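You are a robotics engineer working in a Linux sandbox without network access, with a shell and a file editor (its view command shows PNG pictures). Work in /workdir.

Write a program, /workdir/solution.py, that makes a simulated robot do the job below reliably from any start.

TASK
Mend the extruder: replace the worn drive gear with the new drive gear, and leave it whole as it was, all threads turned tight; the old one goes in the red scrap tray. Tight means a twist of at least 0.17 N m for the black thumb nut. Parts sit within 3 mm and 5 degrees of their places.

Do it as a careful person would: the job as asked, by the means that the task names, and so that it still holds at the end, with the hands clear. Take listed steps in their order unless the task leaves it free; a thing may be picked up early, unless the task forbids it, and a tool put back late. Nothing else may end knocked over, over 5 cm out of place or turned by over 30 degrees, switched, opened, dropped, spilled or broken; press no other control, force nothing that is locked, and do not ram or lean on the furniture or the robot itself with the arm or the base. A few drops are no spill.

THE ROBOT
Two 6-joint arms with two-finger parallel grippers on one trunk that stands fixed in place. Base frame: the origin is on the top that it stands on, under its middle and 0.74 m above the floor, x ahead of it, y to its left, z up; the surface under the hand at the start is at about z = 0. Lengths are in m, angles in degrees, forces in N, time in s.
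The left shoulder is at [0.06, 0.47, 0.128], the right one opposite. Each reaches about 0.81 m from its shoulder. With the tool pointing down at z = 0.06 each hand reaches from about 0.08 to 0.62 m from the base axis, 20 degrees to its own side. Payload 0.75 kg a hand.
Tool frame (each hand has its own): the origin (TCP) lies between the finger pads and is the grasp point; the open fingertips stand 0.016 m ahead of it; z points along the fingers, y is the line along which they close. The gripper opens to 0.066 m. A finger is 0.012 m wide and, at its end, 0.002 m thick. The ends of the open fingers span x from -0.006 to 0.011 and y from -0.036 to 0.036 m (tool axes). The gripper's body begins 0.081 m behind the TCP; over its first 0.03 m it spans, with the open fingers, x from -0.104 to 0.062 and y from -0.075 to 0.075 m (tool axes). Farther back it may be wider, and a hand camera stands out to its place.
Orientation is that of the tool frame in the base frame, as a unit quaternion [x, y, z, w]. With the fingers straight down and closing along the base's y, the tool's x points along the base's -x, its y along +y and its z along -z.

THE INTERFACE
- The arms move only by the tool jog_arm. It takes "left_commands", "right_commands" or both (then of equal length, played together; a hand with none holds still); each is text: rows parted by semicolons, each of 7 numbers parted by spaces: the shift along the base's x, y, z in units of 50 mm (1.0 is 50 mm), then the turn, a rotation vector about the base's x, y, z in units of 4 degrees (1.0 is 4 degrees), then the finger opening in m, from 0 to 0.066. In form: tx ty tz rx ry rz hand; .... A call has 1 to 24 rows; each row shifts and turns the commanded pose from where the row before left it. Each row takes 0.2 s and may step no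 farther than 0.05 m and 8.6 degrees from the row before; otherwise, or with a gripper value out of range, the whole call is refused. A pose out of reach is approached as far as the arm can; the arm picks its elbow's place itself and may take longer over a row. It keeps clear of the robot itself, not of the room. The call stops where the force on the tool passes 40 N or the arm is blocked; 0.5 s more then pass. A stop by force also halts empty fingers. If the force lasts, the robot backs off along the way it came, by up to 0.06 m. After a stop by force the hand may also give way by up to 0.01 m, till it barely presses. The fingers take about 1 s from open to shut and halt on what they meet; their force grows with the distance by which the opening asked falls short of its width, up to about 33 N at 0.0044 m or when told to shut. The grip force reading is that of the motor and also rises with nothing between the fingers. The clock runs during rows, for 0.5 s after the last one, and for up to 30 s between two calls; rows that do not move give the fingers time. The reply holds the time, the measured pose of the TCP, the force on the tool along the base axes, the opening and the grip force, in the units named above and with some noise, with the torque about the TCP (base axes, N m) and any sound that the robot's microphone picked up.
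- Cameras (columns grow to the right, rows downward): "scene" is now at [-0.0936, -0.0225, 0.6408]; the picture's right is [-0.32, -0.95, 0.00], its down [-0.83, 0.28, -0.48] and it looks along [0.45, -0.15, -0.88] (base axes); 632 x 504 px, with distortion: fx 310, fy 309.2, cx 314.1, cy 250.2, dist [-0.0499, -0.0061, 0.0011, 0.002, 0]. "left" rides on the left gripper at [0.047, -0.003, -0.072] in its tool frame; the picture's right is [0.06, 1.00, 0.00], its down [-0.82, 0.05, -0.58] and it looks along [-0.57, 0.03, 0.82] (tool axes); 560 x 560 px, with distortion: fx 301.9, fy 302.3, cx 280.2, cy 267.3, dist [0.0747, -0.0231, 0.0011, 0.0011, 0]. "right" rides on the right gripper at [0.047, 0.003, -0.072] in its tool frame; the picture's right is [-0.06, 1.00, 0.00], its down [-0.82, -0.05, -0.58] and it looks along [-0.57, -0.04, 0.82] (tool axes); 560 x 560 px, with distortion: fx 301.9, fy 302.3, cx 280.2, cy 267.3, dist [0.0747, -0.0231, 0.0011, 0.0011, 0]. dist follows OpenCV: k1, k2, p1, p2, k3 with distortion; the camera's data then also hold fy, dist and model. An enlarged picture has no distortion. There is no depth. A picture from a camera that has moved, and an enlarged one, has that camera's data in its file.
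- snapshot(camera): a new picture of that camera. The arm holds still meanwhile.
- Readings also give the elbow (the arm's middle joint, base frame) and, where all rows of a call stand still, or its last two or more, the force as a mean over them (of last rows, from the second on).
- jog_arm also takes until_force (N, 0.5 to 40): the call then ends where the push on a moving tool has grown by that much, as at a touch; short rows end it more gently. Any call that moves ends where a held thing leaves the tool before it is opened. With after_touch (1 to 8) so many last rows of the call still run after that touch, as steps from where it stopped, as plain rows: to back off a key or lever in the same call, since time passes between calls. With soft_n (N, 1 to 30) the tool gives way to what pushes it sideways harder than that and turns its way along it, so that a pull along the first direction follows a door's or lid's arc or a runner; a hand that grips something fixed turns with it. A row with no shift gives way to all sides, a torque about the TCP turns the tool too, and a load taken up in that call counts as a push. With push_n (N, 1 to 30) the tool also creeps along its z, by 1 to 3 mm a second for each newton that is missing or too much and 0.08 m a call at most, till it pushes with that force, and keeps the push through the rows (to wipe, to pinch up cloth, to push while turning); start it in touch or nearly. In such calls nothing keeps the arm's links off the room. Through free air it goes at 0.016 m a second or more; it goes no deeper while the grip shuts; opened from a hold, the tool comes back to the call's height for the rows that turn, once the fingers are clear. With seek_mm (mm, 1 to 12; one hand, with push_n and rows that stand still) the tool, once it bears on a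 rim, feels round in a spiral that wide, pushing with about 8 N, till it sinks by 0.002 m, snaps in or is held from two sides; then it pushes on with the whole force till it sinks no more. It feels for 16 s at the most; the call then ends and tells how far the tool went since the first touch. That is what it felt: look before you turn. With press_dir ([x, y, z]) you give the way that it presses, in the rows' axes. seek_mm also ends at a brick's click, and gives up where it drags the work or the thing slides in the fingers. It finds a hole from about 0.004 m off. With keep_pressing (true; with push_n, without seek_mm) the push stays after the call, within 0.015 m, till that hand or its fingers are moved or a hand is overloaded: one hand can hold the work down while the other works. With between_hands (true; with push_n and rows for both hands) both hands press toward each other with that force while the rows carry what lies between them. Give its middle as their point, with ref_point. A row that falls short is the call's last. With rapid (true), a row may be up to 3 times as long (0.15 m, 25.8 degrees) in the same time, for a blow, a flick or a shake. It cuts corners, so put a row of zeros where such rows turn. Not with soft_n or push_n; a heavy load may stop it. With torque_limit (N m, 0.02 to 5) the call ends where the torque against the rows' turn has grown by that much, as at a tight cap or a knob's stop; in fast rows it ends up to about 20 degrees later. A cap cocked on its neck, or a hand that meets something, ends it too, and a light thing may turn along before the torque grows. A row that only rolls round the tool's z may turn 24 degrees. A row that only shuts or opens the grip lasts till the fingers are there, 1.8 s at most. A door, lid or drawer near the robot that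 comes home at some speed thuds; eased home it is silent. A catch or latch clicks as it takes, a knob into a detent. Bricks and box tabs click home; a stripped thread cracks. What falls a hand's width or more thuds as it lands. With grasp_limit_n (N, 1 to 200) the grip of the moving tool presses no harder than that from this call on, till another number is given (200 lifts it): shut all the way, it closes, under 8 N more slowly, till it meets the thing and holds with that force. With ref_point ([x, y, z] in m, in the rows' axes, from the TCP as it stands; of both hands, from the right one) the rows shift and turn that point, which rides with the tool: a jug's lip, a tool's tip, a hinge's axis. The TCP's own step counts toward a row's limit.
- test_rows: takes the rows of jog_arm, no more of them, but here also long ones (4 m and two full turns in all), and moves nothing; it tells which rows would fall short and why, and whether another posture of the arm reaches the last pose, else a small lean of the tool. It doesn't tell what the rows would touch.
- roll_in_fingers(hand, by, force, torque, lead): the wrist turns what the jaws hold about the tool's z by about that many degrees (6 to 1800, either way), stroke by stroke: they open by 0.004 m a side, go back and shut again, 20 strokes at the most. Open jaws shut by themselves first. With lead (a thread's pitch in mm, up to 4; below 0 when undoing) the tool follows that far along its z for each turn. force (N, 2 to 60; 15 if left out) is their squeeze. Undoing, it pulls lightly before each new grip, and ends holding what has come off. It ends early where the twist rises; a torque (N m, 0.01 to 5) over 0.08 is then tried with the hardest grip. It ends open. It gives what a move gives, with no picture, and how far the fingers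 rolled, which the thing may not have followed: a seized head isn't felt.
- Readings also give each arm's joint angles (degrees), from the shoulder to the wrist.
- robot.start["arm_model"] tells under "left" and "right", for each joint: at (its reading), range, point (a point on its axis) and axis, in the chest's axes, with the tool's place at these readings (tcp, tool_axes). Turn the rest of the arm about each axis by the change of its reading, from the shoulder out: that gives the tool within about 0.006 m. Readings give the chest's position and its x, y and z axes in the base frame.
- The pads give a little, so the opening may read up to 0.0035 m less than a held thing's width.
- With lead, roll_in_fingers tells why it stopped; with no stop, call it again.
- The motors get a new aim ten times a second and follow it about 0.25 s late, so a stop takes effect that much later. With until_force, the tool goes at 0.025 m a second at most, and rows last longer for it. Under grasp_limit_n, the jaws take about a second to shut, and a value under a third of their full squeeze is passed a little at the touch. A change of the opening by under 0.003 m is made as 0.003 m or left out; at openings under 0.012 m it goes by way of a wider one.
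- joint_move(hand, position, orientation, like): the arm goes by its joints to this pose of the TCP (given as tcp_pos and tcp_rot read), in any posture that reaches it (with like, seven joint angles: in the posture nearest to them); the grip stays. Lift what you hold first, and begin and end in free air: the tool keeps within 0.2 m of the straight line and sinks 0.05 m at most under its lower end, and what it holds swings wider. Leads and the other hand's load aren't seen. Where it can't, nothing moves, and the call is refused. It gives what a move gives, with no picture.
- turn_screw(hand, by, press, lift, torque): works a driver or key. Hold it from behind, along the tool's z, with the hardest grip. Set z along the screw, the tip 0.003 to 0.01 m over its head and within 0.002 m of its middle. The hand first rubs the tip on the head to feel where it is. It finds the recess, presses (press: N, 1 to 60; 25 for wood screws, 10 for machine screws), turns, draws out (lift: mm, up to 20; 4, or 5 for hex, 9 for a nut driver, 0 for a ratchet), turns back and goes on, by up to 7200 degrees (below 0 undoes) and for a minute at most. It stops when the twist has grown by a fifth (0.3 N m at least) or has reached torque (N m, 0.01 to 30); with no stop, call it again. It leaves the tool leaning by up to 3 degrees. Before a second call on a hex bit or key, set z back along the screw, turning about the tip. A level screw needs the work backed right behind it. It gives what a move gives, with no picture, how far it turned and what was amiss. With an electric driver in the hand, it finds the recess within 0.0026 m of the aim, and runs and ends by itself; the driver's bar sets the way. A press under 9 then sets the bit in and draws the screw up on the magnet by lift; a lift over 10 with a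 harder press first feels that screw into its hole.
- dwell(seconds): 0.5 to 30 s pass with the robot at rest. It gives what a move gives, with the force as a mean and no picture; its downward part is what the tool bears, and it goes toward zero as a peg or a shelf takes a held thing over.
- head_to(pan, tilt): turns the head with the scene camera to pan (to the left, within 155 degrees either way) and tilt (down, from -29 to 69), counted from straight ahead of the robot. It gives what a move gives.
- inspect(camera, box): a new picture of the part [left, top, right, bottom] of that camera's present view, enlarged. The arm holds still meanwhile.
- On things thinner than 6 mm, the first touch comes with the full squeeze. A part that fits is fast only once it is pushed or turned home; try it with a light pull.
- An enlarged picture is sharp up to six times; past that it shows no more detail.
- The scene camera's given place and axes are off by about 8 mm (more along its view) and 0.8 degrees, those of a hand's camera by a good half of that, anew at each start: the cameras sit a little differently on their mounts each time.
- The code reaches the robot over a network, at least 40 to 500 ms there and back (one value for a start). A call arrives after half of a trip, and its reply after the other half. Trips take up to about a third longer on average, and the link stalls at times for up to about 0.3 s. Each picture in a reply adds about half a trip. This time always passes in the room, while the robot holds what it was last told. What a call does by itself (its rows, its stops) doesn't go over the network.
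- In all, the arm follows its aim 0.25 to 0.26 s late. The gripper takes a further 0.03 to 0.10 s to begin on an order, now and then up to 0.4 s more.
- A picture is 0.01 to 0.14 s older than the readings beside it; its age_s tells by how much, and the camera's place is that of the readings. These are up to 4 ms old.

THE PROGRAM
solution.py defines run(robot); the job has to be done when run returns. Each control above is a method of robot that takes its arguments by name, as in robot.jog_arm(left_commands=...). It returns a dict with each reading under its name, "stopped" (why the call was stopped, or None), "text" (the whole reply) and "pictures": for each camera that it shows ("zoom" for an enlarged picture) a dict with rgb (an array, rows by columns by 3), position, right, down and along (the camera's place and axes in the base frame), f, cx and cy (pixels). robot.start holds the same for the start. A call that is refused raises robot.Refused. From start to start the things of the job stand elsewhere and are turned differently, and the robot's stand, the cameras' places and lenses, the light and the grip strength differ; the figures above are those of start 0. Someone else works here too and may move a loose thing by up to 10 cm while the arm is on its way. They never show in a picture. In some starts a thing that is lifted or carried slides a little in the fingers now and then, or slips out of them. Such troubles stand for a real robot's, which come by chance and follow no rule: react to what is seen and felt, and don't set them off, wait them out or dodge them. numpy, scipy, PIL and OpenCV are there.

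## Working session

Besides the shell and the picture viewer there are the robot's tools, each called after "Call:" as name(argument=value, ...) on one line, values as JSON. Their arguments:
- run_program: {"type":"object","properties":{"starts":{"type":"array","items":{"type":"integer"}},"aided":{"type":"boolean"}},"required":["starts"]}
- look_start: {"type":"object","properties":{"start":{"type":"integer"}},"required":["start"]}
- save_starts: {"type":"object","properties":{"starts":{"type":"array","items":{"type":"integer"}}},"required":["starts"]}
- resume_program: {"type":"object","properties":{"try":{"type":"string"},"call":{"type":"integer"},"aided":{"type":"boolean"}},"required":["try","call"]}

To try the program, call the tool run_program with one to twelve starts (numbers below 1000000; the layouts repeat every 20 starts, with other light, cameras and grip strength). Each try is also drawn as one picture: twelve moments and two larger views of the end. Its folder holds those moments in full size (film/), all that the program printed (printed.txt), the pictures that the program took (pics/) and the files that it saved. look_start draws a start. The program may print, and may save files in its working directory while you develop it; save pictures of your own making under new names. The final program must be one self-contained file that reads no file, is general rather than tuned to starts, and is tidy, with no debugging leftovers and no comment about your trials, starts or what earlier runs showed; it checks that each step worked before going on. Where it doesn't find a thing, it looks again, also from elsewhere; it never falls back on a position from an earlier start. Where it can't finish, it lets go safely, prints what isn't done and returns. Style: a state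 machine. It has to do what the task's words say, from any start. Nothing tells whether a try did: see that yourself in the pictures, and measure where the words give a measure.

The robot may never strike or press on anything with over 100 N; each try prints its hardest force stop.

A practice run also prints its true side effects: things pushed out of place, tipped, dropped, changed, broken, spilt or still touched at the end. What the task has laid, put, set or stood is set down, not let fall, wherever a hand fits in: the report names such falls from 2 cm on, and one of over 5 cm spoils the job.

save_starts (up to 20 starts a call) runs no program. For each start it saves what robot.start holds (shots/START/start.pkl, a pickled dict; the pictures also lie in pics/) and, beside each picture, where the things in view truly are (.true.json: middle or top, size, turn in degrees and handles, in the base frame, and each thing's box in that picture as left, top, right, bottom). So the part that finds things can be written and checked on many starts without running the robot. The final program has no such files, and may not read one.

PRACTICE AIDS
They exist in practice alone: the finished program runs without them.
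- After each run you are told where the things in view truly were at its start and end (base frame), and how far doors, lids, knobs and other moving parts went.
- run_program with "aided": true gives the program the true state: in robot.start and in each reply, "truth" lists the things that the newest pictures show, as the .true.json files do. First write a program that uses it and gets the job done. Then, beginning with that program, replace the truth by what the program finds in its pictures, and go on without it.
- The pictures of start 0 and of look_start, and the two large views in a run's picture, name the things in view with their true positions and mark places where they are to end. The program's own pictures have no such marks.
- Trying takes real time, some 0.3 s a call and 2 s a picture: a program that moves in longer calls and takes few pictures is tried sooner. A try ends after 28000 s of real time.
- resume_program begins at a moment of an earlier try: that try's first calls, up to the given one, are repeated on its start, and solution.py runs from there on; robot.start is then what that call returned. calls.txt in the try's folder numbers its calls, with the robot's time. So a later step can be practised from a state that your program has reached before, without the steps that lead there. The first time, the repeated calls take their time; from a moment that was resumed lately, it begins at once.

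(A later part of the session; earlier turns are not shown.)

Call:
run_program(starts=[80,81,82,83,84,85,86,87,88,89,90,91], aided=true)

```text
start 80: the program ran to its end; ended at 768 s after 403 calls; force stops 0; side effects: none; picture: runs/061_start80/film.png
truly, at the start (base frame, m): extruder middle [0.32, 0.005, 0.051], turned -112.0 degrees; new drive gear middle [0.305, 0.196, 0.016], turned -65.0 degrees; extruder cover middle [0.32, 0.005, 0.084], turned -112.0 degrees; black thumb nut middle [0.311, -0.017, 0.096], turned -112.0 degrees; scrap top [0.274, -0.19, 0.004], turned -75.0 degrees; blue parts tray middle [0.305, 0.196, 0.006], turned -65.0 degrees; red scrap tray middle [0.274, -0.19, 0.013], turned -75.0 degrees; extruder leaflet middle [0.529, 0.02, 0.133], turned -91.0 degrees; teal refill coil middle [0.5, 0.42, 0.018], turned -172.0 degrees
truly, at the end (base frame, m): extruder middle [0.32, 0.005, 0.051], turned -112.0 degrees; new drive gear middle [0.32, 0.005, 0.068], turned -66.0 degrees; extruder cover middle [0.32, 0.005, 0.084], turned -112.0 degrees; black thumb nut middle [0.311, -0.017, 0.096], turned -62.0 degrees; worn drive gear middle [0.273, -0.189, 0.014], turned -120.0 degrees; scrap top [0.274, -0.19, 0.004], turned -75.0 degrees; blue parts tray middle [0.306, 0.195, 0.006], turned -65.0 degrees; red scrap tray middle [0.274, -0.19, 0.013], turned -75.0 degrees; teal refill coil middle [0.5, 0.42, 0.018], turned -172.0 degrees; extruder leaflet middle [0.529, 0.02, 0.133], turned -91.0 degrees
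215 the cover is missing
389 twist on the nut: 0.41 N m
403 the extruder is mended
403 calls 403 pics 87 cpu 54

start 81: the program ran to its end; ended at 766 s after 402 calls; force stops 0; side effects: none; picture: runs/061_start81/film.png
truly, at the start (base frame, m): extruder middle [0.238, 0.0, 0.051], turned -96.0 degrees; new drive gear middle [0.234, 0.17, 0.016], turned -86.0 degrees; extruder cover middle [0.238, 0.0, 0.084], turned -96.0 degrees; black thumb nut middle [0.236, -0.024, 0.096], turned -96.0 degrees; scrap top [0.24, -0.185, 0.004], turned -105.0 degrees; extruder leaflet middle [0.476, -0.073, 0.133], turned -90.0 degrees; red scrap tray middle [0.24, -0.185, 0.013], turned -105.0 degrees; blue parts tray middle [0.234, 0.17, 0.006], turned -86.0 degrees; teal refill coil middle [0.45, 0.42, 0.018], turned -172.0 degrees
truly, at the end (base frame, m): extruder middle [0.239, -0.003, 0.051], turned -98.0 degrees; new drive gear middle [0.239, -0.002, 0.068], turned -62.0 degrees; extruder cover middle [0.239, -0.002, 0.084], turned -98.0 degrees; black thumb nut middle [0.236, -0.026, 0.096], turned 167.0 degrees; worn drive gear middle [0.24, -0.184, 0.014], turned -104.0 degrees; scrap top [0.24, -0.185, 0.004], turned -105.0 degrees; red scrap tray middle [0.24, -0.185, 0.013], turned -105.0 degrees; teal refill coil middle [0.45, 0.42, 0.018], turned -172.0 degrees; blue parts tray middle [0.233, 0.17, 0.006], turned -86.0 degrees; extruder leaflet middle [0.476, -0.073, 0.133], turned -90.0 degrees
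392 twist on the nut: 0.38 N m
402 the extruder is mended
402 calls 402 pics 83 cpu 48

start 82: the program ran to its end; ended at 688 s after 405 calls; force stops 0; side effects: none; picture: runs/061_start82/film.png
truly, at the start (base frame, m): extruder middle [0.366, -0.007, 0.051], turned -63.0 degrees; new drive gear middle [0.348, 0.145, 0.016], turned -88.0 degrees; extruder cover middle [0.366, -0.007, 0.084], turned -63.0 degrees; black thumb nut middle [0.377, -0.028, 0.096], turned -63.0 degrees; worn drive gear middle [0.366, -0.007, 0.068], turned -63.0 degrees; scrap top [0.319, -0.178, 0.004], turned -84.0 degrees; red scrap tray middle [0.319, -0.178, 0.013], turned -84.0 degrees; blue parts tray middle [0.348, 0.145, 0.006], turned -88.0 degrees; extruder leaflet middle [0.581, -0.024, 0.133], turned -93.0 degrees; teal refill coil middle [0.55, 0.42, 0.018], turned -172.0 degrees
truly, at the end (base frame, m): extruder middle [0.365, -0.01, 0.051], turned -66.0 degrees; new drive gear middle [0.365, -0.01, 0.068], turned -50.0 degrees; extruder cover middle [0.365, -0.01, 0.084], turned -65.0 degrees; black thumb nut middle [0.375, -0.032, 0.096], turned -169.0 degrees; worn drive gear middle [0.321, -0.177, 0.014], turned -102.0 degrees; scrap top [0.319, -0.178, 0.004], turned -84.0 degrees; red scrap tray middle [0.319, -0.178, 0.013], turned -84.0 degrees; blue parts tray middle [0.348, 0.145, 0.006], turned -88.0 degrees; teal refill coil middle [0.55, 0.42, 0.018], turned -172.0 degrees; extruder leaflet middle [0.581, -0.024, 0.133], turned -93.0 degrees
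395 twist on the nut: 0.45 N m
405 the extruder is mended
405 calls 405 pics 79 cpu 56

start 83: the program ran to its end; ended at 769 s after 414 calls; force stops 0; side effects: none; picture: runs/061_start83/film.png
truly, at the start (base frame, m): extruder middle [0.206, 0.026, 0.051], turned -148.0 degrees; new drive gear middle [0.25, 0.196, 0.016], turned -100.0 degrees; extruder cover middle [0.206, 0.026, 0.084], turned -148.0 degrees; black thumb nut middle [0.186, 0.013, 0.096], turned -148.0 degrees; scrap top [0.224, -0.176, 0.004], turned -67.0 degrees; extruder leaflet middle [0.458, -0.1, 0.133], turned -88.0 degrees; blue parts tray middle [0.25, 0.196, 0.006], turned -100.0 degrees; red scrap tray middle [0.224, -0.176, 0.013], turned -67.0 degrees; teal refill coil middle [0.45, 0.42, 0.018], turned -172.0 degrees
truly, at the end (base frame, m): extruder middle [0.201, 0.028, 0.051], turned -152.0 degrees; new drive gear middle [0.201, 0.028, 0.068], turned -97.0 degrees; extruder cover middle [0.201, 0.027, 0.084], turned -152.0 degrees; black thumb nut middle [0.18, 0.017, 0.096], turned 113.0 degrees; worn drive gear middle [0.225, -0.175, 0.014], turned -151.0 degrees; scrap top [0.224, -0.176, 0.004], turned -67.0 degrees; blue parts tray middle [0.25, 0.196, 0.006], turned -100.0 degrees; red scrap tray middle [0.224, -0.176, 0.013], turned -67.0 degrees; teal refill coil middle [0.45, 0.42, 0.018], turned -172.0 degrees; extruder leaflet middle [0.458, -0.1, 0.133], turned -88.0 degrees
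403 twist on the nut: 0.39 N m
414 the extruder is mended
414 calls 414 pics 84 cpu 80

start 84: the program ran to its end; ended at 769 s after 443 calls; force stops 0; side effects: none; picture: runs/061_start84/film.png
truly, at the start (base frame, m): extruder middle [0.289, 0.04, 0.051], turned -96.0 degrees; new drive gear middle [0.231, 0.191, 0.016], turned -104.0 degrees; extruder cover middle [0.289, 0.04, 0.084], turned -96.0 degrees; black thumb nut middle [0.287, 0.016, 0.096], turned -96.0 degrees; scrap top [0.221, -0.168, 0.004], turned -84.0 degrees; extruder leaflet middle [0.483, -0.015, 0.133], turned -83.0 degrees; red scrap tray middle [0.221, -0.168, 0.013], turned -84.0 degrees; blue parts tray middle [0.231, 0.191, 0.006], turned -104.0 degrees; teal refill coil middle [0.45, 0.42, 0.018], turned -172.0 degrees
truly, at the end (base frame, m): extruder middle [0.285, 0.042, 0.051], turned -100.0 degrees; new drive gear middle [0.285, 0.042, 0.068], turned -50.0 degrees; extruder cover middle [0.286, 0.043, 0.084], turned -100.0 degrees; black thumb nut middle [0.281, 0.019, 0.096], turned -125.0 degrees; worn drive gear middle [0.221, -0.166, 0.014], turned -107.0 degrees; scrap top [0.221, -0.168, 0.004], turned -84.0 degrees; blue parts tray middle [0.231, 0.191, 0.006], turned -104.0 degrees; teal refill coil middle [0.45, 0.42, 0.018], turned -172.0 degrees; red scrap tray middle [0.221, -0.168, 0.013], turned -84.0 degrees; extruder leaflet middle [0.483, -0.015, 0.133], turned -83.0 degrees
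433 twist on the nut: 0.39 N m
443 the extruder is mended
443 calls 443 pics 83 cpu 50

start 85: the program ran to its end; ended at 821 s after 406 calls; force stops 0; side effects: none; picture: runs/061_start85/film.png
truly, at the start (base frame, m): extruder middle [0.281, 0.001, 0.051], turned -47.0 degrees; new drive gear middle [0.273, 0.191, 0.016], turned -110.0 degrees; extruder cover middle [0.281, 0.001, 0.084], turned -47.0 degrees; black thumb nut middle [0.298, -0.016, 0.096], turned -47.0 degrees; worn drive gear middle [0.281, 0.001, 0.068], turned -47.0 degrees; scrap top [0.289, -0.216, 0.004], turned -88.0 degrees; red scrap tray middle [0.289, -0.216, 0.013], turned -88.0 degrees; blue parts tray middle [0.273, 0.191, 0.006], turned -110.0 degrees; extruder leaflet middle [0.539, -0.108, 0.133], turned -94.0 degrees; teal refill coil middle [0.5, 0.37, 0.018], turned -172.0 degrees
truly, at the end (base frame, m): extruder middle [0.281, -0.001, 0.051], turned -48.0 degrees; new drive gear middle [0.281, -0.001, 0.068], turned 39.0 degrees; extruder cover middle [0.282, 0.0, 0.084], turned -48.0 degrees; black thumb nut middle [0.297, -0.018, 0.096], turned 18.0 degrees; worn drive gear middle [0.288, -0.217, 0.014], turned -105.0 degrees; scrap top [0.289, -0.216, 0.004], turned -88.0 degrees; red scrap tray middle [0.289, -0.216, 0.013], turned -88.0 degrees; blue parts tray middle [0.273, 0.191, 0.006], turned -110.0 degrees; teal refill coil middle [0.5, 0.37, 0.018], turned -172.0 degrees; extruder leaflet middle [0.539, -0.108, 0.133], turned -94.0 degrees
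396 twist on the nut: 0.38 N m
406 the extruder is mended
406 calls 406 pics 82 cpu 55

start 86: the program ran to its end; ended at 1360 s after 611 calls; force stops 0; side effects: none; picture: runs/061_start86/film.png
truly, at the start (base frame, m): extruder middle [0.259, 0.061, 0.051], turned -62.0 degrees; new drive gear middle [0.302, 0.235, 0.016], turned -59.0 degrees; extruder cover middle [0.259, 0.061, 0.084], turned -62.0 degrees; black thumb nut middle [0.271, 0.04, 0.096], turned -62.0 degrees; scrap top [0.276, -0.123, 0.004], turned -111.0 degrees; blue parts tray middle [0.302, 0.235, 0.006], turned -59.0 degrees; red scrap tray middle [0.276, -0.123, 0.013], turned -111.0 degrees; extruder leaflet middle [0.513, 0.001, 0.133], turned -90.0 degrees; teal refill coil middle [0.5, 0.47, 0.018], turned -172.0 degrees
truly, at the end (base frame, m): extruder middle [0.259, 0.061, 0.051], turned -63.0 degrees; new drive gear middle [0.259, 0.061, 0.068], turned 149.0 degrees; extruder cover middle [0.259, 0.06, 0.084], turned -63.0 degrees; black thumb nut middle [0.27, 0.04, 0.096], turned 122.0 degrees; worn drive gear middle [0.276, -0.123, 0.014], turned -78.0 degrees; scrap top [0.276, -0.123, 0.004], turned -111.0 degrees; blue parts tray middle [0.318, 0.235, 0.006], turned -58.0 degrees; red scrap tray middle [0.276, -0.123, 0.013], turned -111.0 degrees; teal refill coil middle [0.5, 0.47, 0.018], turned -172.0 degrees; extruder leaflet middle [0.513, 0.001, 0.133], turned -90.0 degrees
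197 the left arm was stopped: stopped in row 9 (left hand): the held thing left the tool; the commanded pose is no
198 the new gear is missing
218 the new gear is missing
238 the new gear is missing
269 the new gear is missing
308 the new gear is missing
331 the new gear is missing
601 twist on the nut: 0.41 N m
611 the extruder is mended
611 calls 611 pics 168 cpu 343

start 87: the program ran to its end; ended at 757 s after 397 calls; force stops 0; side effects: none; picture: runs/061_start87/film.png
truly, at the start (base frame, m): extruder middle [0.286, -0.042, 0.051], turned -124.0 degrees; new drive gear middle [0.3, 0.194, 0.016], turned -74.0 degrees; extruder cover middle [0.286, -0.042, 0.084], turned -124.0 degrees; black thumb nut middle [0.273, -0.062, 0.096], turned -124.0 degrees; scrap top [0.275, -0.232, 0.004], turned -100.0 degrees; blue parts tray middle [0.3, 0.194, 0.006], turned -74.0 degrees; red scrap tray middle [0.275, -0.232, 0.013], turned -100.0 degrees; extruder leaflet middle [0.527, -0.075, 0.133], turned -86.0 degrees; teal refill coil middle [0.5, 0.37, 0.018], turned -172.0 degrees
truly, at the end (base frame, m): extruder middle [0.285, -0.043, 0.051], turned -124.0 degrees; new drive gear middle [0.285, -0.043, 0.068], turned -40.0 degrees; extruder cover middle [0.286, -0.043, 0.084], turned -124.0 degrees; black thumb nut middle [0.272, -0.063, 0.096], turned -132.0 degrees; worn drive gear middle [0.276, -0.231, 0.014], turned -135.0 degrees; scrap top [0.276, -0.231, 0.004], turned -100.0 degrees; red scrap tray middle [0.276, -0.231, 0.013], turned -100.0 degrees; blue parts tray middle [0.3, 0.194, 0.006], turned -74.0 degrees; teal refill coil middle [0.5, 0.37, 0.018], turned -172.0 degrees; extruder leaflet middle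 [0.527, -0.075, 0.133], turned -86.0 degrees
387 twist on the nut: 0.41 N m
397 the extruder is mended
397 calls 397 pics 81 cpu 39

start 88: the program ran to its end; ended at 683 s after 407 calls; force stops 0; side effects: none; picture: runs/061_start88/film.png
truly, at the start (base frame, m): extruder middle [0.309, -0.068, 0.051], turned -118.0 degrees; new drive gear middle [0.282, 0.184, 0.016], turned -81.0 degrees; extruder cover middle [0.309, -0.068, 0.084], turned -118.0 degrees; black thumb nut middle [0.298, -0.089, 0.096], turned -118.0 degrees; scrap top [0.294, -0.224, 0.004], turned -95.0 degrees; red scrap tray middle [0.294, -0.224, 0.013], turned -95.0 degrees; extruder leaflet middle [0.531, -0.121, 0.133], turned -91.0 degrees; blue parts tray middle [0.282, 0.184, 0.006], turned -81.0 degrees; teal refill coil middle [0.5, 0.37, 0.018], turned -172.0 degrees
truly, at the end (base frame, m): extruder middle [0.308, -0.07, 0.051], turned -119.0 degrees; new drive gear middle [0.308, -0.07, 0.068], turned -4.0 degrees; extruder cover middle [0.308, -0.071, 0.084], turned -119.0 degrees; black thumb nut middle [0.297, -0.091, 0.096], turned -99.0 degrees; worn drive gear middle [0.296, -0.223, 0.014], turned -134.0 degrees; scrap top [0.294, -0.224, 0.004], turned -95.0 degrees; red scrap tray middle [0.294, -0.224, 0.013], turned -95.0 degrees; blue parts tray middle [0.283, 0.183, 0.006], turned -81.0 degrees; teal refill coil middle [0.5, 0.37, 0.018], turned -172.0 degrees; extruder leaflet middle [0.531, -0.121, 0.133], turned -91.0 degrees
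397 twist on the nut: 0.39 N m
407 the extruder is mended
407 calls 407 pics 86 cpu 51

start 89: the program ran to its end; ended at 946 s after 519 calls; force stops 0; side effects: none; picture: runs/061_start89/film.png
truly, at the start (base frame, m): extruder middle [0.144, 0.003, 0.051], turned -136.0 degrees; new drive gear middle [0.223, 0.225, 0.016], turned -112.0 degrees; extruder cover middle [0.144, 0.003, 0.084], turned -136.0 degrees; black thumb nut middle [0.127, -0.013, 0.096], turned -136.0 degrees; scrap top [0.229, -0.192, 0.004], turned -90.0 degrees; extruder leaflet middle [0.482, 0.056, 0.133], turned -93.0 degrees; red scrap tray middle [0.229, -0.192, 0.013], turned -90.0 degrees; blue parts tray middle [0.223, 0.225, 0.006], turned -112.0 degrees; teal refill coil middle [0.45, 0.42, 0.018], turned -172.0 degrees
truly, at the end (base frame, m): extruder middle [0.14, -0.003, 0.051], turned -135.0 degrees; extruder cover middle [0.14, -0.003, 0.084], turned -135.0 degrees; black thumb nut middle [0.123, -0.02, 0.096], turned 9.0 degrees; worn drive gear middle [0.229, -0.192, 0.014], turned -152.0 degrees; scrap top [0.229, -0.192, 0.004], turned -90.0 degrees; blue parts tray middle [0.223, 0.225, 0.006], turned -112.0 degrees; red scrap tray middle [0.229, -0.192, 0.013], turned -90.0 degrees; teal refill coil middle [0.45, 0.42, 0.018], turned -172.0 degrees; extruder leaflet middle [0.482, 0.056, 0.133], turned -93.0 degrees
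509 twist on the nut: 0.42 N m
519 the extruder is mended
519 calls 519 pics 96 cpu 57

start 90: the program ran to its end; ended at 843 s after 417 calls; force stops 0; side effects: none; picture: runs/061_start90/film.png
truly, at the start (base frame, m): extruder middle [0.266, -0.017, 0.051], turned -138.0 degrees; new drive gear middle [0.288, 0.181, 0.016], turned -89.0 degrees; extruder cover middle [0.266, -0.017, 0.084], turned -138.0 degrees; black thumb nut middle [0.248, -0.033, 0.096], turned -138.0 degrees; scrap top [0.279, -0.228, 0.004], turned -60.0 degrees; blue parts tray middle [0.288, 0.181, 0.006], turned -89.0 degrees; extruder leaflet middle [0.525, -0.134, 0.133], turned -84.0 degrees; red scrap tray middle [0.279, -0.228, 0.013], turned -60.0 degrees; teal refill coil middle [0.5, 0.37, 0.018], turned -172.0 degrees
truly, at the end (base frame, m): extruder middle [0.263, -0.021, 0.051], turned -135.0 degrees; new drive gear middle [0.263, -0.021, 0.068], turned -75.0 degrees; extruder cover middle [0.262, -0.021, 0.084], turned -134.0 degrees; black thumb nut middle [0.246, -0.038, 0.096], turned -152.0 degrees; worn drive gear middle [0.279, -0.228, 0.014], turned -150.0 degrees; scrap top [0.279, -0.228, 0.004], turned -60.0 degrees; red scrap tray middle [0.279, -0.228, 0.013], turned -60.0 degrees; blue parts tray middle [0.288, 0.181, 0.006], turned -89.0 degrees; teal refill coil middle [0.5, 0.37, 0.018], turned -172.0 degrees; extruder leaflet middle [0.525, -0.134, 0.133], turned -84.0 degrees
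407 twist on the nut: 0.39 N m
417 the extruder is mended
417 calls 417 pics 83 cpu 45

start 91: the program ran to its end; ended at 764 s after 371 calls; force stops 0; side effects: none; picture: runs/061_start91/film.png
truly, at the start (base frame, m): extruder middle [0.289, 0.093, 0.051], turned -81.0 degrees; new drive gear middle [0.255, 0.25, 0.016], turned -96.0 degrees; extruder cover middle [0.289, 0.093, 0.084], turned -81.0 degrees; black thumb nut middle [0.293, 0.07, 0.096], turned -81.0 degrees; scrap top [0.219, -0.136, 0.004], turned -96.0 degrees; extruder leaflet middle [0.487, 0.078, 0.133], turned -85.0 degrees; blue parts tray middle [0.255, 0.25, 0.006], turned -96.0 degrees; red scrap tray middle [0.219, -0.136, 0.013], turned -96.0 degrees; teal refill coil middle [0.45, 0.47, 0.018], turned -172.0 degrees
truly, at the end (base frame, m): extruder middle [0.287, 0.094, 0.051], turned -83.0 degrees; new drive gear middle [0.288, 0.095, 0.068], turned 124.0 degrees; extruder cover middle [0.287, 0.094, 0.084], turned -83.0 degrees; black thumb nut middle [0.29, 0.071, 0.096], turned -90.0 degrees; worn drive gear middle [0.218, -0.132, 0.014], turned -151.0 degrees; scrap top [0.219, -0.136, 0.004], turned -96.0 degrees; blue parts tray middle [0.255, 0.25, 0.006], turned -96.0 degrees; teal refill coil middle [0.45, 0.47, 0.018], turned -172.0 degrees; red scrap tray middle [0.219, -0.136, 0.013], turned -96.0 degrees; extruder leaflet middle [0.487, 0.078, 0.133], turned -85.0 degrees
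361 twist on the nut: 0.40 N m
371 the extruder is mended
371 calls 371 pics 81 cpu 56
```

```bash
cd /workdir && awk '$1>=195 && $1<=375' runs/061_start86/log.txt | grep -E '==|LOST|identify|plan|shut|held|SETBACK|MOVED|SAID .[^t]*thud|height' | cut -c1-200 | head -90
```

```text
 196   369  held True [-1.73 -0.51 24.07] [ 0.46  0.03 -0.89] w 20.30
 196   369 == fit new gear
 197   373 STOP stopped in row 9 (left hand): the held thing left the tool; the commanded pose is now the measured one
 197   373 SETBACK the left arm was stopped: stopped in row 9 (left hand): the held thing left the tool; the commanded pose is now the measured one
 197   373 == regroup new gear
 198   374 LOST new gear [304.93 238.25 121.27  52.04   1.76] ([0.336, 0.213, 0.017], 175.0, 156)
 198   374 == survey 
 203   380 == search 
 205   387  height new gear None ([0.336, 0.213, 0.017], 175.0, 156)
 208   392  identify new gear 0.53 [336.67 216.56  15.     0.21  -0.34  -0.92] ([0.336, 0.213, 0.017], 175.0, 156)
 208   392 == pick_up 
 208   392  plan left [333.16 213.48  22.93] [ 0.39  0.4  -0.83] [ 58.2   21.58 109.76 -32.42  65.35 160.45]
 211   408  identify new gear 0.50 [339.69 214.51  16.62  -0.91   0.27  -0.31] ([0.336, 0.213, 0.017], 175.0, 156)
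 218   426  identify new gear 0.41 [339.15 228.22  19.44  -0.89   0.32  -0.32] ([0.337, 0.213, 0.017], 175.0, 156)
 218   426 LOST new gear [336.52 221.71  28.37  47.68 154.93] ([0.337, 0.213, 0.017], 175.0, 156)
 218   426 == survey 
 223   441 == search 
 225   448  height new gear None ([0.336, 0.214, 0.017], 176.0, 156)
 228   453  identify new gear 0.52 [337.52 217.91  15.5    0.21  -0.34  -0.92] ([0.336, 0.214, 0.017], 176.0, 156)
 228   453 == pick_up 
 228   453  plan left [334.01 214.85  23.43] [ 0.39  0.4  -0.83] [ 57.98  21.37 109.97 -32.5   65.17 160.32]
 238   481  identify new gear 0.32 [346.19 233.91  12.56  -0.43  -0.89  -0.17] ([0.337, 0.214, 0.017], 176.0, 156)
 238   481 LOST new gear [337.4  222.8   28.44  47.78 155.  ] ([0.337, 0.214, 0.017], 176.0, 156)
 238   481 == survey 
 243   497 == search 
 245   504  height new gear None ([0.337, 0.216, 0.017], 176.0, 156)
 248   508  identify new gear 0.52 [336.79 221.56  13.58  -0.11   0.14   0.98] ([0.337, 0.216, 0.017], 176.0, 156)
 251   519  identify new gear 0.00 [288.53  55.19  26.07   1.    -0.01   0.02] ([0.337, 0.216, 0.017], 176.0, 156)
 254   525  identify new gear 0.24 [338.14 223.53   6.83  -0.03  -0.01   1.  ] ([0.337, 0.216, 0.017], 176.0, 156)
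 255   525  identify new gear 0.36 [278.3   95.24  38.17   0.88   0.48   0.05] ([0.337, 0.216, 0.017], 176.0, 156)
 256   525  identify new gear 0.10 [240.56  82.22  20.34   0.53  -0.79   0.3 ] ([0.337, 0.216, 0.017], 176.0, 156)
 259   542  identify new gear 0.54 [340.75 219.47  12.15   0.19  -0.32  -0.93] ([0.337, 0.216, 0.017], 176.0, 156)
 259   542 == pick_up 
 259   542  plan left [337.41 216.27  20.09] [ 0.37  0.41 -0.83] [ 57.22  22.45 108.92 -31.85  65.81 158.25]
 262   559  identify new gear 0.51 [341.19 218.86  16.24  -0.92   0.27  -0.3 ] ([0.337, 0.216, 0.017], 176.0, 156)
 269   576  identify new gear 0.33 [349.3  234.59  11.87  -0.    -1.     0.02] ([0.34, 0.215, 0.017], 176.0, 156)
 269   576 LOST new gear [337.89 225.64  27.98  45.51 156.85] ([0.34, 0.215, 0.017], 176.0, 156)
 269   576 == survey 
 274   590 == search 
 276   597  height new gear None ([0.339, 0.215, 0.017], 176.0, 156)
 279   601  identify new gear 0.51 [340.8  219.11  14.5    0.21  -0.33  -0.92] ([0.339, 0.215, 0.017], 176.0, 156)
 282   613  identify new gear 0.18 [254.43  92.66  29.39   0.47  -0.87   0.18] ([0.339, 0.215, 0.017], 176.0, 156)
 289   628  identify new gear 0.38 [351.31 225.31  12.48  -0.53   0.85   0.07] ([0.339, 0.215, 0.017], 176.0, 156)
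 290   628  identify new gear 0.33 [284.16  64.34  30.76  -0.88  -0.48   0.07] ([0.339, 0.215, 0.017], 176.0, 156)
 291   628  identify new gear 0.12 [238.43  77.46  16.56   0.62  -0.78   0.1 ] ([0.339, 0.215, 0.017], 176.0, 156)
 294   651  identify new gear 0.24 [285.93  61.36  17.84  -0.87  -0.48   0.1 ] ([0.339, 0.215, 0.017], 176.0, 156)
 295   651  identify new gear 0.25 [274.06  82.95  19.05   0.87   0.48  -0.1 ] ([0.339, 0.215, 0.017], 176.0, 156)
 298   661  identify new gear 0.61 [340.42 214.26  15.01   0.21  -0.33  -0.92] ([0.339, 0.215, 0.017], 176.0, 156)
 298   661 == pick_up 
 298   661  plan left [335.56 211.66  22.37] [ 0.55  0.34 -0.76] [ 61.41  20.3  115.65 -44.17  60.57 160.48]
 301   678  identify new gear 0.52 [347.4  221.69  12.42  -0.82   0.46  -0.35] ([0.339, 0.215, 0.017], 176.0, 156)
 308   694  identify new gear 0.45 [352.45 219.44  10.06   0.52  -0.84  -0.19] ([0.343, 0.214, 0.017], 175.0, 156)
 308   694 LOST new gear [340.53 224.24  28.23  46.41 156.13] ([0.343, 0.214, 0.017], 175.0, 156)
 308   694 == survey 
 313   711 == search 
 315   718  height new gear None ([0.342, 0.215, 0.017], 176.0, 156)
 318   722  identify new gear 0.52 [342.55 221.05  12.14  -0.15   0.12   0.98] ([0.342, 0.215, 0.017], 176.0, 156)
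 318   722 == pick_up 
 318   722  plan left [345.24 230.01  24.65] [-0.12 -0.5  -0.86] [ 22.61  13.57 121.3   47.67  48.81  49.67]
 321   738  identify new gear 0.59 [342.42 218.17  20.04   0.21  -0.38  -0.9 ] ([0.342, 0.215, 0.017], 176.0, 156)
 321   738 == pick_up 
 321   738  plan left [337.84 215.84  27.67] [ 0.52  0.32 -0.8 ] [ 59.48  18.07 116.24 -41.45  58.71 160.45]
 331   763  identify new gear 0.33 [366.5  229.71   6.77  -1.     0.    -0.03] ([0.344, 0.215, 0.017], 176.0, 156)
 331   763 LOST new gear [342.57 224.5   28.22  42.24 154.26] ([0.344, 0.215, 0.017], 176.0, 156)
 331   763 == survey 
 336   779 == search 
 338   786  height new gear None ([0.344, 0.215, 0.017], 176.0, 156)
 341   790  identify new gear 0.52 [344.73 220.05  11.23  -0.13   0.13   0.98] ([0.344, 0.215, 0.017], 176.0, 156)
 342   790  identify new gear 0.22 [288.54  52.1   20.92   1.    -0.09  -0.01] ([0.344, 0.215, 0.017], 176.0, 156)
 349   812  identify new gear 0.14 [351.66 221.03  14.99   0.59  -0.81   0.04] ([0.344, 0.215, 0.017], 176.0, 156)
 350   812  identify new gear 0.16 [284.69  65.05  27.22   0.03   0.06   1.  ] ([0.344, 0.215, 0.017], 176.0, 156)
 351   812  identify new gear 0.13 [287.09  61.69  21.32  -0.02   0.     1.  ] ([0.344, 0.215, 0.017], 176.0, 156)
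 354   830  identify new gear 0.23 [287.82  58.93  20.87  -0.87  -0.49   0.07] ([0.344, 0.215, 0.017], 176.0, 156)
 355   830  identify new gear 0.23 [274.84  92.08  26.6    0.92   0.39   0.  ] ([0.344, 0.215, 0.017], 176.0, 156)
 358   839  identify new gear 0.64 [345.37 214.85  15.45   0.21  -0.32  -0.92] ([0.344, 0.215, 0.017], 176.0, 156)
 358   839 == pick_up 
 358   839  plan left [340.87 212.04  22.96] [ 0.51  0.37 -0.78] [ 59.84  21.13 113.08 -40.92  62.01 159.03]
 361   854  identify new gear 0.48 [346.54 216.6   18.25  -0.88   0.37  -0.3 ] ([0.344, 0.215, 0.017], 176.0, 156)
 368   869  identify new gear 0.32 [366.6  229.79   8.16  -1.    -0.05  -0.05] ([0.345, 0.215, 0.017], 175.0, 156)
 374   882 MOVED blue parts tray [ 5. -3.  0.] 0.00 0 hands [0.34 0.23 0.02] [ 0.28 -0.34  0.2 ]
 374   882  shut new gear 21.50 [-6.23 -0.    1.69] [ 58.59  18.9  115.09 -41.41  59.59 158.89]
```

```bash
cd /workdir && ls && wc -l src/*.py && cat mk.sh && diff -rq src src_v6
```

```text
an1.py
an10.py
an11.py
an12.py
an13.py
an14.py
an15.py
an16.py
an17.py
an2.py
an3.py
an4.py
an5.py
an6.py
an7.py
an8.py
an9.py
brief.sh
calib.py
ctl.py
ctl_old.py
dev.py
devlib.py
devrun.py
ed.py
exp.py
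exp1.py
job0.py
kin.py
link.py
load.py
mk.sh
models.py
mont.py
pics
plot.py
runs
shots
solution.py
src
src_v1
src_v2
src_v3
src_v4
src_v5
src_v6
start0
t1.py
t10.py
t11.py
t12.py
t13.py
t14.py
t15.py
t16.py
t17.py
t18.py
t19.py
t2.py
t20.py
t21.py
t22.py
t23.py
t24.py
t25.py
t26.py
t27.py
t3.py
t4.py
t5.py
t6.py
t7.py
t8.py
t9.py
tmp
vis.py
  121 src/a_geometry.py
  336 src/b_vision.py
  212 src/c_things.py
  286 src/d_arm.py
  901 src/e_job.py
 1856 total
# usage: sh mk.sh final | sh mk.sh 'RESUME=(27,100);MAXSET=1'
cd /workdir
cat src/[a-z]_*.py > solution.py
if [ "$1" != final ]; then cat devrun.py >> solution.py; echo "$1" >> solution.py; fi
python3 -c "import solution"
```

```bash
cd /workdir && cat src/e_job.py | sed -n 1,420p
```

```text
# ------------------------------------------------------------------ the job

WHOLE = [NEW_GEAR, COVER, NUT]
TRAVEL = 145         # height of the tool between places
TRUNK = np.array([[0, 0, z] for z in np.arange(0, 0.6, 0.02)]         # the head's pole, then its thicker foot
                 + [turn([0, 0, yaw]) @ [0.016, 0, z] for yaw in range(-120, 121, 30) for z in np.arange(0, 0.15, 0.02)])
BOARD = np.array([[0.14 * u, y, 0.265 * u] for u in np.linspace(0, 1, 11) for y in np.linspace(-0.21, 0.21, 15)])
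CORE = np.array([[x, 0, z] for x in (-0.02, 0, 0.02) for z in (0.045, 0.076)])
ROOM = 32            # from the gripper to the points of the trunk, the leaflet's board and the extruder's core
SNUG, TIGHT = 0.28, 0.37     # twist readings (N m), the wrist's friction included: the least, and the one to aim at
SEATED = 2           # a part counts as seated up to this height over its seat
THREAD_PITCH, THREAD_LENGTH = 1.0, 6.2
NUT_OPENING = 36
LEDGES = {2: np.inf, 12: 90, 58: 40, 74: 40, 90: 40}    # heights where a part may lie, so far from the extruder's middle
SLIPS = sorted(product((0, 12, -12, 25, -25), (0, -5, -10, 5)), key=lambda slip: abs(slip[0]) + abs(slip[1]))
MAX_SETBACKS, MAX_STEPS, MAX_STROKES = 16, 150, 60


def in_reach(T):
    return -0.2 < T[0, 3] < 0.55 and abs(T[1, 3]) < 0.5


class Job:
    """The state machine. Each state is a method; what is known of the things decides the next one."""

    def __init__(self, robot):
        self.robot = robot
        self.left, self.right = self.arms = Arm(robot, "left"), Arm(robot, "right")
        self.random = np.random.default_rng(0)
        self.scene, self.scene_shift, self.obstacles = None, np.zeros(3), TRUNK
        self.extruder = self.leaflet = None
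        self.unturned = None                     # the extruder's pose before the nut is turned
        self.trays = {}                          # their poses
        self.stack = [WORN_GEAR, COVER, NUT]     # what is on the extruder, from below
        self.rise = 0                            # height of the top one over its seat
        self.places = {}                         # poses of the parts that lie about
        self.lost = {}                           # last known poses of the parts that are missing
        self.holder = self.held = self.in_hand = None
        self.setbacks = 0
        self.upset = self.ready = self.surveyed = self.scrapped = self.tight = self.checked = False

    # ---- the machine

    def next_part(self):
        """The loose part that is due: one that lies on the extruder, the worn gear for the tray, then what the stack lacks."""
        for part, T in self.places.items():
            if part.foot(T)[2] > 0.04:
                return part
        if self.stack != WHOLE[:len(self.stack)] or self.stack == WHOLE or self.rise > SEATED:
            return None
        return WHOLE[len(self.stack)] if self.scrapped else WORN_GEAR

    def next_state(self):
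        if self.upset:
            return self.regroup
        if not self.surveyed:
            return self.survey
        if self.held is WORN_GEAR:
            return self.scrap
        if self.held:
            return self.fit if self.ready and self.held is self.next_part() else self.park
        if self.lost:
            return self.search
        if self.next_part():
            return self.pick_up
        if self.stack != WHOLE:
            return self.unscrew if self.stack[-1] is NUT else self.take_off
        if not self.tight:
            return self.tighten
        return None if self.checked else self.check

    def run(self):
        for _ in range(MAX_STEPS):
            state = self.next_state()
            if state is None:
                print("the extruder is mended")
                return
            self.enter(state)
            if self.setbacks >= MAX_SETBACKS:
                break
        self.give_up()

    def enter(self, state):
        print(state.__name__)
        try:
            state()
        except (Setback, self.robot.Refused) as setback:
            print(f"  {setback}")
            self.setbacks += 1
            self.upset = True

    def give_up(self):
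        self.enter(self.regroup)
        if self.held:
            self.enter(self.park)
        self.enter(self.withdraw)
        undone = [f"the {part.name} is not fitted" for part in WHOLE if part not in self.stack or WORN_GEAR in self.stack]
        undone += ["the worn gear is not in the scrap tray"] * (not self.scrapped)
        undone += ["the nut is not tight"] * (not self.tight)
        print("not done:", ", ".join(undone) or "the last check")

    # ---- states

    def withdraw(self):
        for arm in self.arms:
            self.rest(arm)

    def survey(self):
        """Draw the arms back and find the things with the scene camera; after a setback, from another angle."""
        self.withdraw()
        pan, nod = self.random.uniform(-1, 1, 2) * min(self.setbacks, 3) * [5, 2]
        self.robot.head_to(pan=pan, tilt=62 + nod)
        self.scene = self.scene_view()
        self.find_extruder()
        self.find_leaflet()
        for tray in (SCRAP_TRAY, PARTS_TRAY):
            if not self.find_tray(self.scene, tray, 25) and tray not in self.trays:
                raise Setback(f"the {tray.colour.__name__} tray is not in sight")
        if WORN_GEAR in self.stack:
            self.places[NEW_GEAR] = raised(self.trays[PARTS_TRAY], PARTS_TRAY.floor)
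        self.surveyed = True

    def unscrew(self):
        arm = self.nearer_arm(NUT)
        self.approach_nut(arm)
        self.hold(arm, NUT, self.undo_nut(arm))
        self.draw_off()

    def take_off(self):
        part = self.stack[-1]
        arm = self.right if part is WORN_GEAR else self.nearer_arm(part)
        self.overlook(arm)
        seat = self.extruder @ raised(part.seat, self.rise)
        cost, goal = cheapest((cost + tilt(turned(y=180) @ T) / 6, T) for group in part.grasps(seat, 0.4 * part.hole)
                              for cost, T in [self.easiest(arm, part, group)])
        if not np.isfinite(cost):
            raise Setback(f"the {arm.side} arm does not reach the {part.name}")
        goal = inv(self.extruder) @ goal
        arm.opening = (part.width + 18) * MM
        self.travel(arm, raised(self.extruder @ goal, 45))
        self.see_extruder(arm)
        arm.descend(self.extruder @ goal)
        self.shut_on(arm, part, self.extruder @ raised(part.seat, self.rise))
        self.draw_off()

    def park(self):
        self.put_down(self.free_spots())

    def scrap(self):
        arm = self.holder
        self.see_scrap_tray(arm)
        self.put_down([(0, raised(self.trays[SCRAP_TRAY], SCRAP_TRAY.floor)[:3, 3])])
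        self.see_scrap_tray(arm)

    def pick_up(self):
        """Take up the part that is due. If it has moved, note where it is now and begin anew."""
        part = self.next_part()
        arm, goal = self.plan_pick(part)
        self.make_way(arm)
        arm.opening = (part.width + 18) * MM
        self.travel(arm, raised(goal, 45))
        goal = self.see_part(arm, part, goal, 35)
        if goal is not None:
            arm.descend(goal, 0.9)
            goal = self.see_part(arm, part, goal, 0)
        if goal is not None:
            spot = part.foot(self.places[part])
            arm.settle(goal, 0.9)
            self.shut_on(arm, part, self.places[part])
            arm.go(raised(arm.pose, 20), step=8)
            self.ready = self.see_held()
            if not self.ready:
                self.set_down(part.stood(arm.pose @ self.in_hand, spot) @ arm.pose)

    def fit(self):
        """Put the held part on its post, after a look past it at the extruder. If the grip does not allow it, park it."""
        arm, part = self.holder, self.held
        cost, goal = self.seating(arm, part, self.in_hand)
        self.ready = np.isfinite(cost)
        if self.ready:
            asides = [at(*self.extruder[:2, 1] * side, part.entry + 25) @ goal for side in (-40, 40)]
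            self.travel(arm, min(asides, key=lambda T: self.cost(arm, T)))
            self.review_grip()
        if self.ready:
            self.see_extruder(arm, 8)
            self.engage()
        if self.ready:
            self.lower()
            self.leave_on_post()

    def tighten(self):
        arm = self.nearer_arm(NUT)
        self.approach_nut(arm)
        for _ in range(MAX_STROKES):
            first, last = self.stroke(arm)
            self.grip_nut(arm, last)
            press, pace = 4.5 if self.rise > 4 else 0, 22 if self.rise > 2 else 8
            resisted = self.turn_nut(arm, first - last, press, pace=pace, torque_limit=0.15)[1]
            if resisted and self.rise > 3:       # the thread has not started straight
                self.grip_nut(arm, first)
                self.turn_nut(arm, last - first, press=3)
            elif resisted and self.twist_home(arm, first, last):
                self.tight = True
                return
        raise Setback("the nut does not get tight")

    def check(self):
        for part in (COVER, NUT):
            if not self.is_seated(part):
                self.tight = False
                raise Setback(f"the {part.name} is not seated")
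        self.withdraw()
        self.checked = True

    def regroup(self):
        """After a setback: leave a part that is on a post there, and free the fingers of the nut."""
        self.upset = self.ready = self.surveyed = False
        for arm in self.arms:
            if arm is not self.holder:
                self.release_nut(arm)
        if self.held:
            self.holder.push(self.holder.pose)
            miss = self.off_seat()
            if self.holder.empty:
                self.lose(self.held, self.holder.pose @ self.in_hand)
            elif norm(miss[:2]) < 5 and miss[2] < self.held.entry - 2:
                self.lower()
                self.leave_on_post()

    def search(self):
        """Find a missing part: on its post, wherever the scene camera shows its colour, or round where it last was."""
        part, last = next(iter(self.lost.items()))
        if last[2, 3] > 0.02 and self.found_on_post(part):
            return
        here = part.middle(last) * [1, 1, 0]
        suspects = self.suspects(self.scene, part, here)
        ring = [here + 0.13 * turn([0, 0, yaw])[0] for yaw in self.random.uniform(0, 90) + np.arange(0, 360, 90)]
        spots, visited = [*suspects[:1], here, *suspects[1:], *ring, *[T[:3, 3] for T in self.trays.values()]], []
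        best, sure = (None, 0), 0.52 if part.tooth else 0.7
        while spots and best[1] < sure:
            spot = spots.pop(0)
            if all(apart(spot, other) > 40 for other in visited) and (arm := self.hover(spot)):
                visited.append(spot)
                view = arm.look()
                for tray in self.trays:
                    self.find_tray(view, tray, 7)
                for suspect in self.suspects(view, part, here):
                    if best[1] < sure:
                        best = likeliest([best, self.identify(arm.look(suspect, 60 if part.tooth else 110), part, suspect)])
                if best[1] > 0.3:
                    spots.insert(0, part.middle(best[0]))
        if best[1] < sure - 0.12:
            raise Setback(f"the {part.name} is not to be found")
        self.note(part, part.aligned(best[0], last))

    # ---- what is where

    def note(self, part, T):
        self.places[part] = T @ turned(z=rolled(T)) if part.tooth and part.attitude(T) == 1 else T
        self.lost.pop(part, None)
        if part is WORN_GEAR:
            self.scrapped = np.abs(apply(inv(self.trays[SCRAP_TRAY]), part.middle(T))).max() < 48 * MM

    def unplace(self, part):
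        self.places.pop(part, None)
        if part in self.stack:
            self.stack.remove(part)
            self.rise = 0

    def hold(self, arm, part, in_hand):
        self.unplace(part)
        self.holder, self.held, self.in_hand = arm, part, in_hand
        self.ready = False

    def lose(self, part, T):
        print(f"  the {part.name} is missing")
        self.unplace(part)
        self.lost[part], self.surveyed = T, False
        if part is self.held:
            self.holder.opening = (part.width + 18) * MM
            self.holder = self.held = None

    # ---- finding things

    def scene_view(self, box=None):
        reply = self.robot.inspect(camera="scene", box=box) if box else self.robot.snapshot(camera="scene")
        view = View(reply["pictures"]["zoom" if box else "scene"])
        view.pose[:3, 3] += self.scene_shift
        return view

    def assembly(self, without=()):
        return joined((BODY, at()), *[(part.shape, raised(part.seat, self.rise * (part is self.stack[-1])))
                                      for part in self.stack if part not in without])

    def find_extruder(self):
        known = self.extruder
        patches = [T[:3, 3] for T, sides in self.scene.patches(red, 0.075) if in_reach(T) and 20 < sides[0] < 105]
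        for centre in sorted(patches, key=lambda centre: centre[0] if known is None else apart(centre, known)):
            x, y = np.clip(self.scene.project(centre + [0, 0, 0.075]), [75, 60], self.scene.size - [75, 60]).astype(int).tolist()
            search = Search(self.scene_view([x - 75, y - 60, x + 75, y + 60]), self.assembly(),
                            upright(centre, 0), MIDDLE[:3, 3], (30, 30, 10, 1, 1, 300))
            yaws = heading(known) + np.arange(-80, 81, 5) if self.calibrated else range(0, 360, 5)
            T, score = search.scan([search.swung(search.guess, z=yaw) for yaw in yaws], 45, 10)
            if score > 0.48:
                T = upright(self.scene.at_height(self.scene.project(T[:3, 3]), 0), heading(T))
                if not self.calibrated or norm(gap(known, T) / [15, 15, 15, 6, 6, 6]) > 1:
                    self.extruder = T
                return
        if not self.lost:        # a missing part may be what hides it
            raise Setback("the extruder is not in sight")

    def find_leaflet(self):
        """Search the table beyond the extruder for the leaflet, so as to keep clear of it."""
        guess = upright(self.extruder[:3, 3] * [1, 0, 0] + [0.18, 0, 0], 0)
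        search = Search(self.scene, LEAFLET, guess, np.zeros(3), (150, 150, 6, 1, 1, 20))
        starts = [guess @ at(x, y) @ turned(z=yaw) for x in range(-120, 121, 60) for y in range(-200, 201, 100)
                  for yaw in range(-24, 25, 4)]
        T, score = search.scan(starts, 60, 10)
        if score > 0.45:
            self.leaflet, self.obstacles = T, np.r_[TRUNK, apply(T, BOARD)]

    def find_tray(self, view, tray, tolerance):
        """Note the tray's pose if the view shows a square of its colour and, within the tolerance (mm), of its size."""
        miss, T = cheapest((np.abs(sides - tray.side).max(), T) for T, sides in view.patches(tray.colour, 0.72 * tray.height * MM)
                           if in_reach(T) and apart(T, self.extruder) > 80)
        if miss < tolerance:
            self.trays[tray] = T
        return miss < tolerance

    def see_scrap_tray(self, arm):
        """Look at the red tray from above until it is seen in the same place twice."""
        for _ in range(4):
            before = self.trays[SCRAP_TRAY]
            self.travel(arm, self.viewpoint(arm, before[:3, 3], 165))
            if not self.find_tray(arm.look(), SCRAP_TRAY, 28):
                raise Setback("the red tray is not where it was")
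            if apart(before, self.trays[SCRAP_TRAY]) < 10:
                break
        if WORN_GEAR in self.places:
            self.note(WORN_GEAR, self.places[WORN_GEAR])

    def suspects(self, view, part, near):
        """The likeliest places for a missing part among those where the view shows its colour."""
        known = [(other.shape, T) for other, T in self.places.items()] + [(LEAFLET, self.leaflet)] * (self.leaflet is not None)
        merits = []
        for spot, strength in view.spots(part.colour, part.width, known):
            on_extruder = self.assembly().hides(apply(inv(self.extruder), view.eye), apply(inv(self.extruder), [spot]))[0]
            merits.append((strength / (1 + on_extruder) / (1 + (apart(spot, near) / 200) ** 2), spot))
        return [spot for _, spot in sorted(merits, key=lambda found: -found[0])[:4]]

    def identify(self, view, part, spot):
        """The best fit of the part in line with the spot, in any attitude, on the table or on a ledge of the extruder."""
        search = Search(view, part.shape, at(), part.middle(at()), (4, 4, 4, 6, 6, 8), self.standing(part))

        def tried(starts, reach, count):
            shifted = [(T, merit * self.credit(search, part, T)) for start in starts for T, merit in search.shifts(start, reach, 2)]
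            fits = [search.fit_anew(T) for T, _ in ranked(shifted)[:count]]
            fits += [search.fit_anew(other) for T, _ in ranked(fits)[:2] for other in part.lookalikes(T)]
            return [(T, score * self.credit(search, part, T)) for T, score in fits]

        def jostled(T):
            nearer = unit(view.eye - part.middle(T)) * self.random.normal() * 5
            return at(*nearer) @ search.swung(T, *self.random.normal(size=3) * 9)

        feet = [view.at_height(view.project(spot), (ledge + 8) * MM) - [0, 0, 8 * MM] for ledge in LEDGES]
        feet = [foot for foot, reach in zip(feet, LEDGES.values()) if apart(foot, self.extruder) < reach]
        fits = ranked(tried([part.stood(R, foot) @ R for foot in feet for R in part.attitudes()], 18, 16))
        for _ in range(8):
            if fits and 0.25 < fits[0][1] < part.good:
                fits = ranked(fits + tried([jostled(T) for T, _ in fits[:3] for _ in range(8)], 4, 8))
        return likeliest(fits)

    def credit(self, search, part, T):
        """From 0 to 1: how far to trust a fit of the part, by its colour and by whether anything could bear it there."""
        foot = part.foot(T)[2] / MM
        astray = max(-5 - foot, foot - (95 if apart(T, self.extruder) < 60 else 15), 0) / 8
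        plain = part is COVER and abs(unit(search.view.eye - part.middle(T)) @ T[:3, 2]) < 0.6     # no hole shows
        if plain and SCRAP_TRAY.shape.clearance(apply(inv(self.trays[SCRAP_TRAY]), [part.middle(T)]))[0] < 15:
            return 0
        return search.credit(T, part.colour, 1 if plain else 0.2) / (1 + astray ** 2)

    def standing(self, part):
        """Shapes and poses of all that is on the table but the part."""
        things = [(self.assembly([part]), self.extruder), *[(tray.shape, T) for tray, T in self.trays.items()]]
        return things + [(other.shape, T) for other, T in self.places.items() if other is not part]

    def see_extruder(self, arm, doubt=3, without=(), point=None):
        """Look at the extruder from where the hand is, and note its pose. Parts to do without only hide it."""
        view = arm.look(apply(self.extruder, MIDDLE[:3, 3]) if point is None else point, 150)
        blockers = [(part.shape, self.extruder @ raised(part.seat, self.rise)) for part in {*without, *self.lost}]
        blockers += [(part.shape, T) for part, T in self.places.items()]
        if self.holder is arm:
            blockers.append((self.held.shape, arm.pose @ self.in_hand))
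        swing = min(doubt / 2, 1 + doubt / 6)
        search = Search(view, self.assembly(without), self.extruder, MIDDLE[:3, 3],
                        (doubt, doubt, doubt, swing, swing, 1.5 * swing), blockers)
        T, score = search.locate(12 + 2 * doubt, rounds=8 if doubt > 1 else 0)
        if score < 0.5:
            raise Setback("the extruder is not where it was")
        self.extruder = T
        return view

    @property
    def calibrated(self):
        return any(arm.calibrated for arm in self.arms)

    def make_way(self, arm):
        """Draw the other arm back. The first time that this one is to work, calibrate it on the extruder."""
        self.rest(self.left if arm is self.right else self.right)
        if not arm.calibrated:
            self.calibrate(arm)

    def overlook(self, arm, without=(), roll=0, lean=0):
        """Bring an empty hand over the extruder and look at it; after a setback, from another angle."""
        self.make_way(arm)
        roll += self.random.uniform(-20, 20) * min(self.setbacks, 3)
        self.travel(arm, self.viewpoint(arm, apply(self.extruder, [0, 0, 0.09]), 55, roll, lean))
        return self.see_extruder(arm, 8, {*without, *[NUT] * (NUT in self.stack)})

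    def calibrate(self, arm):
```

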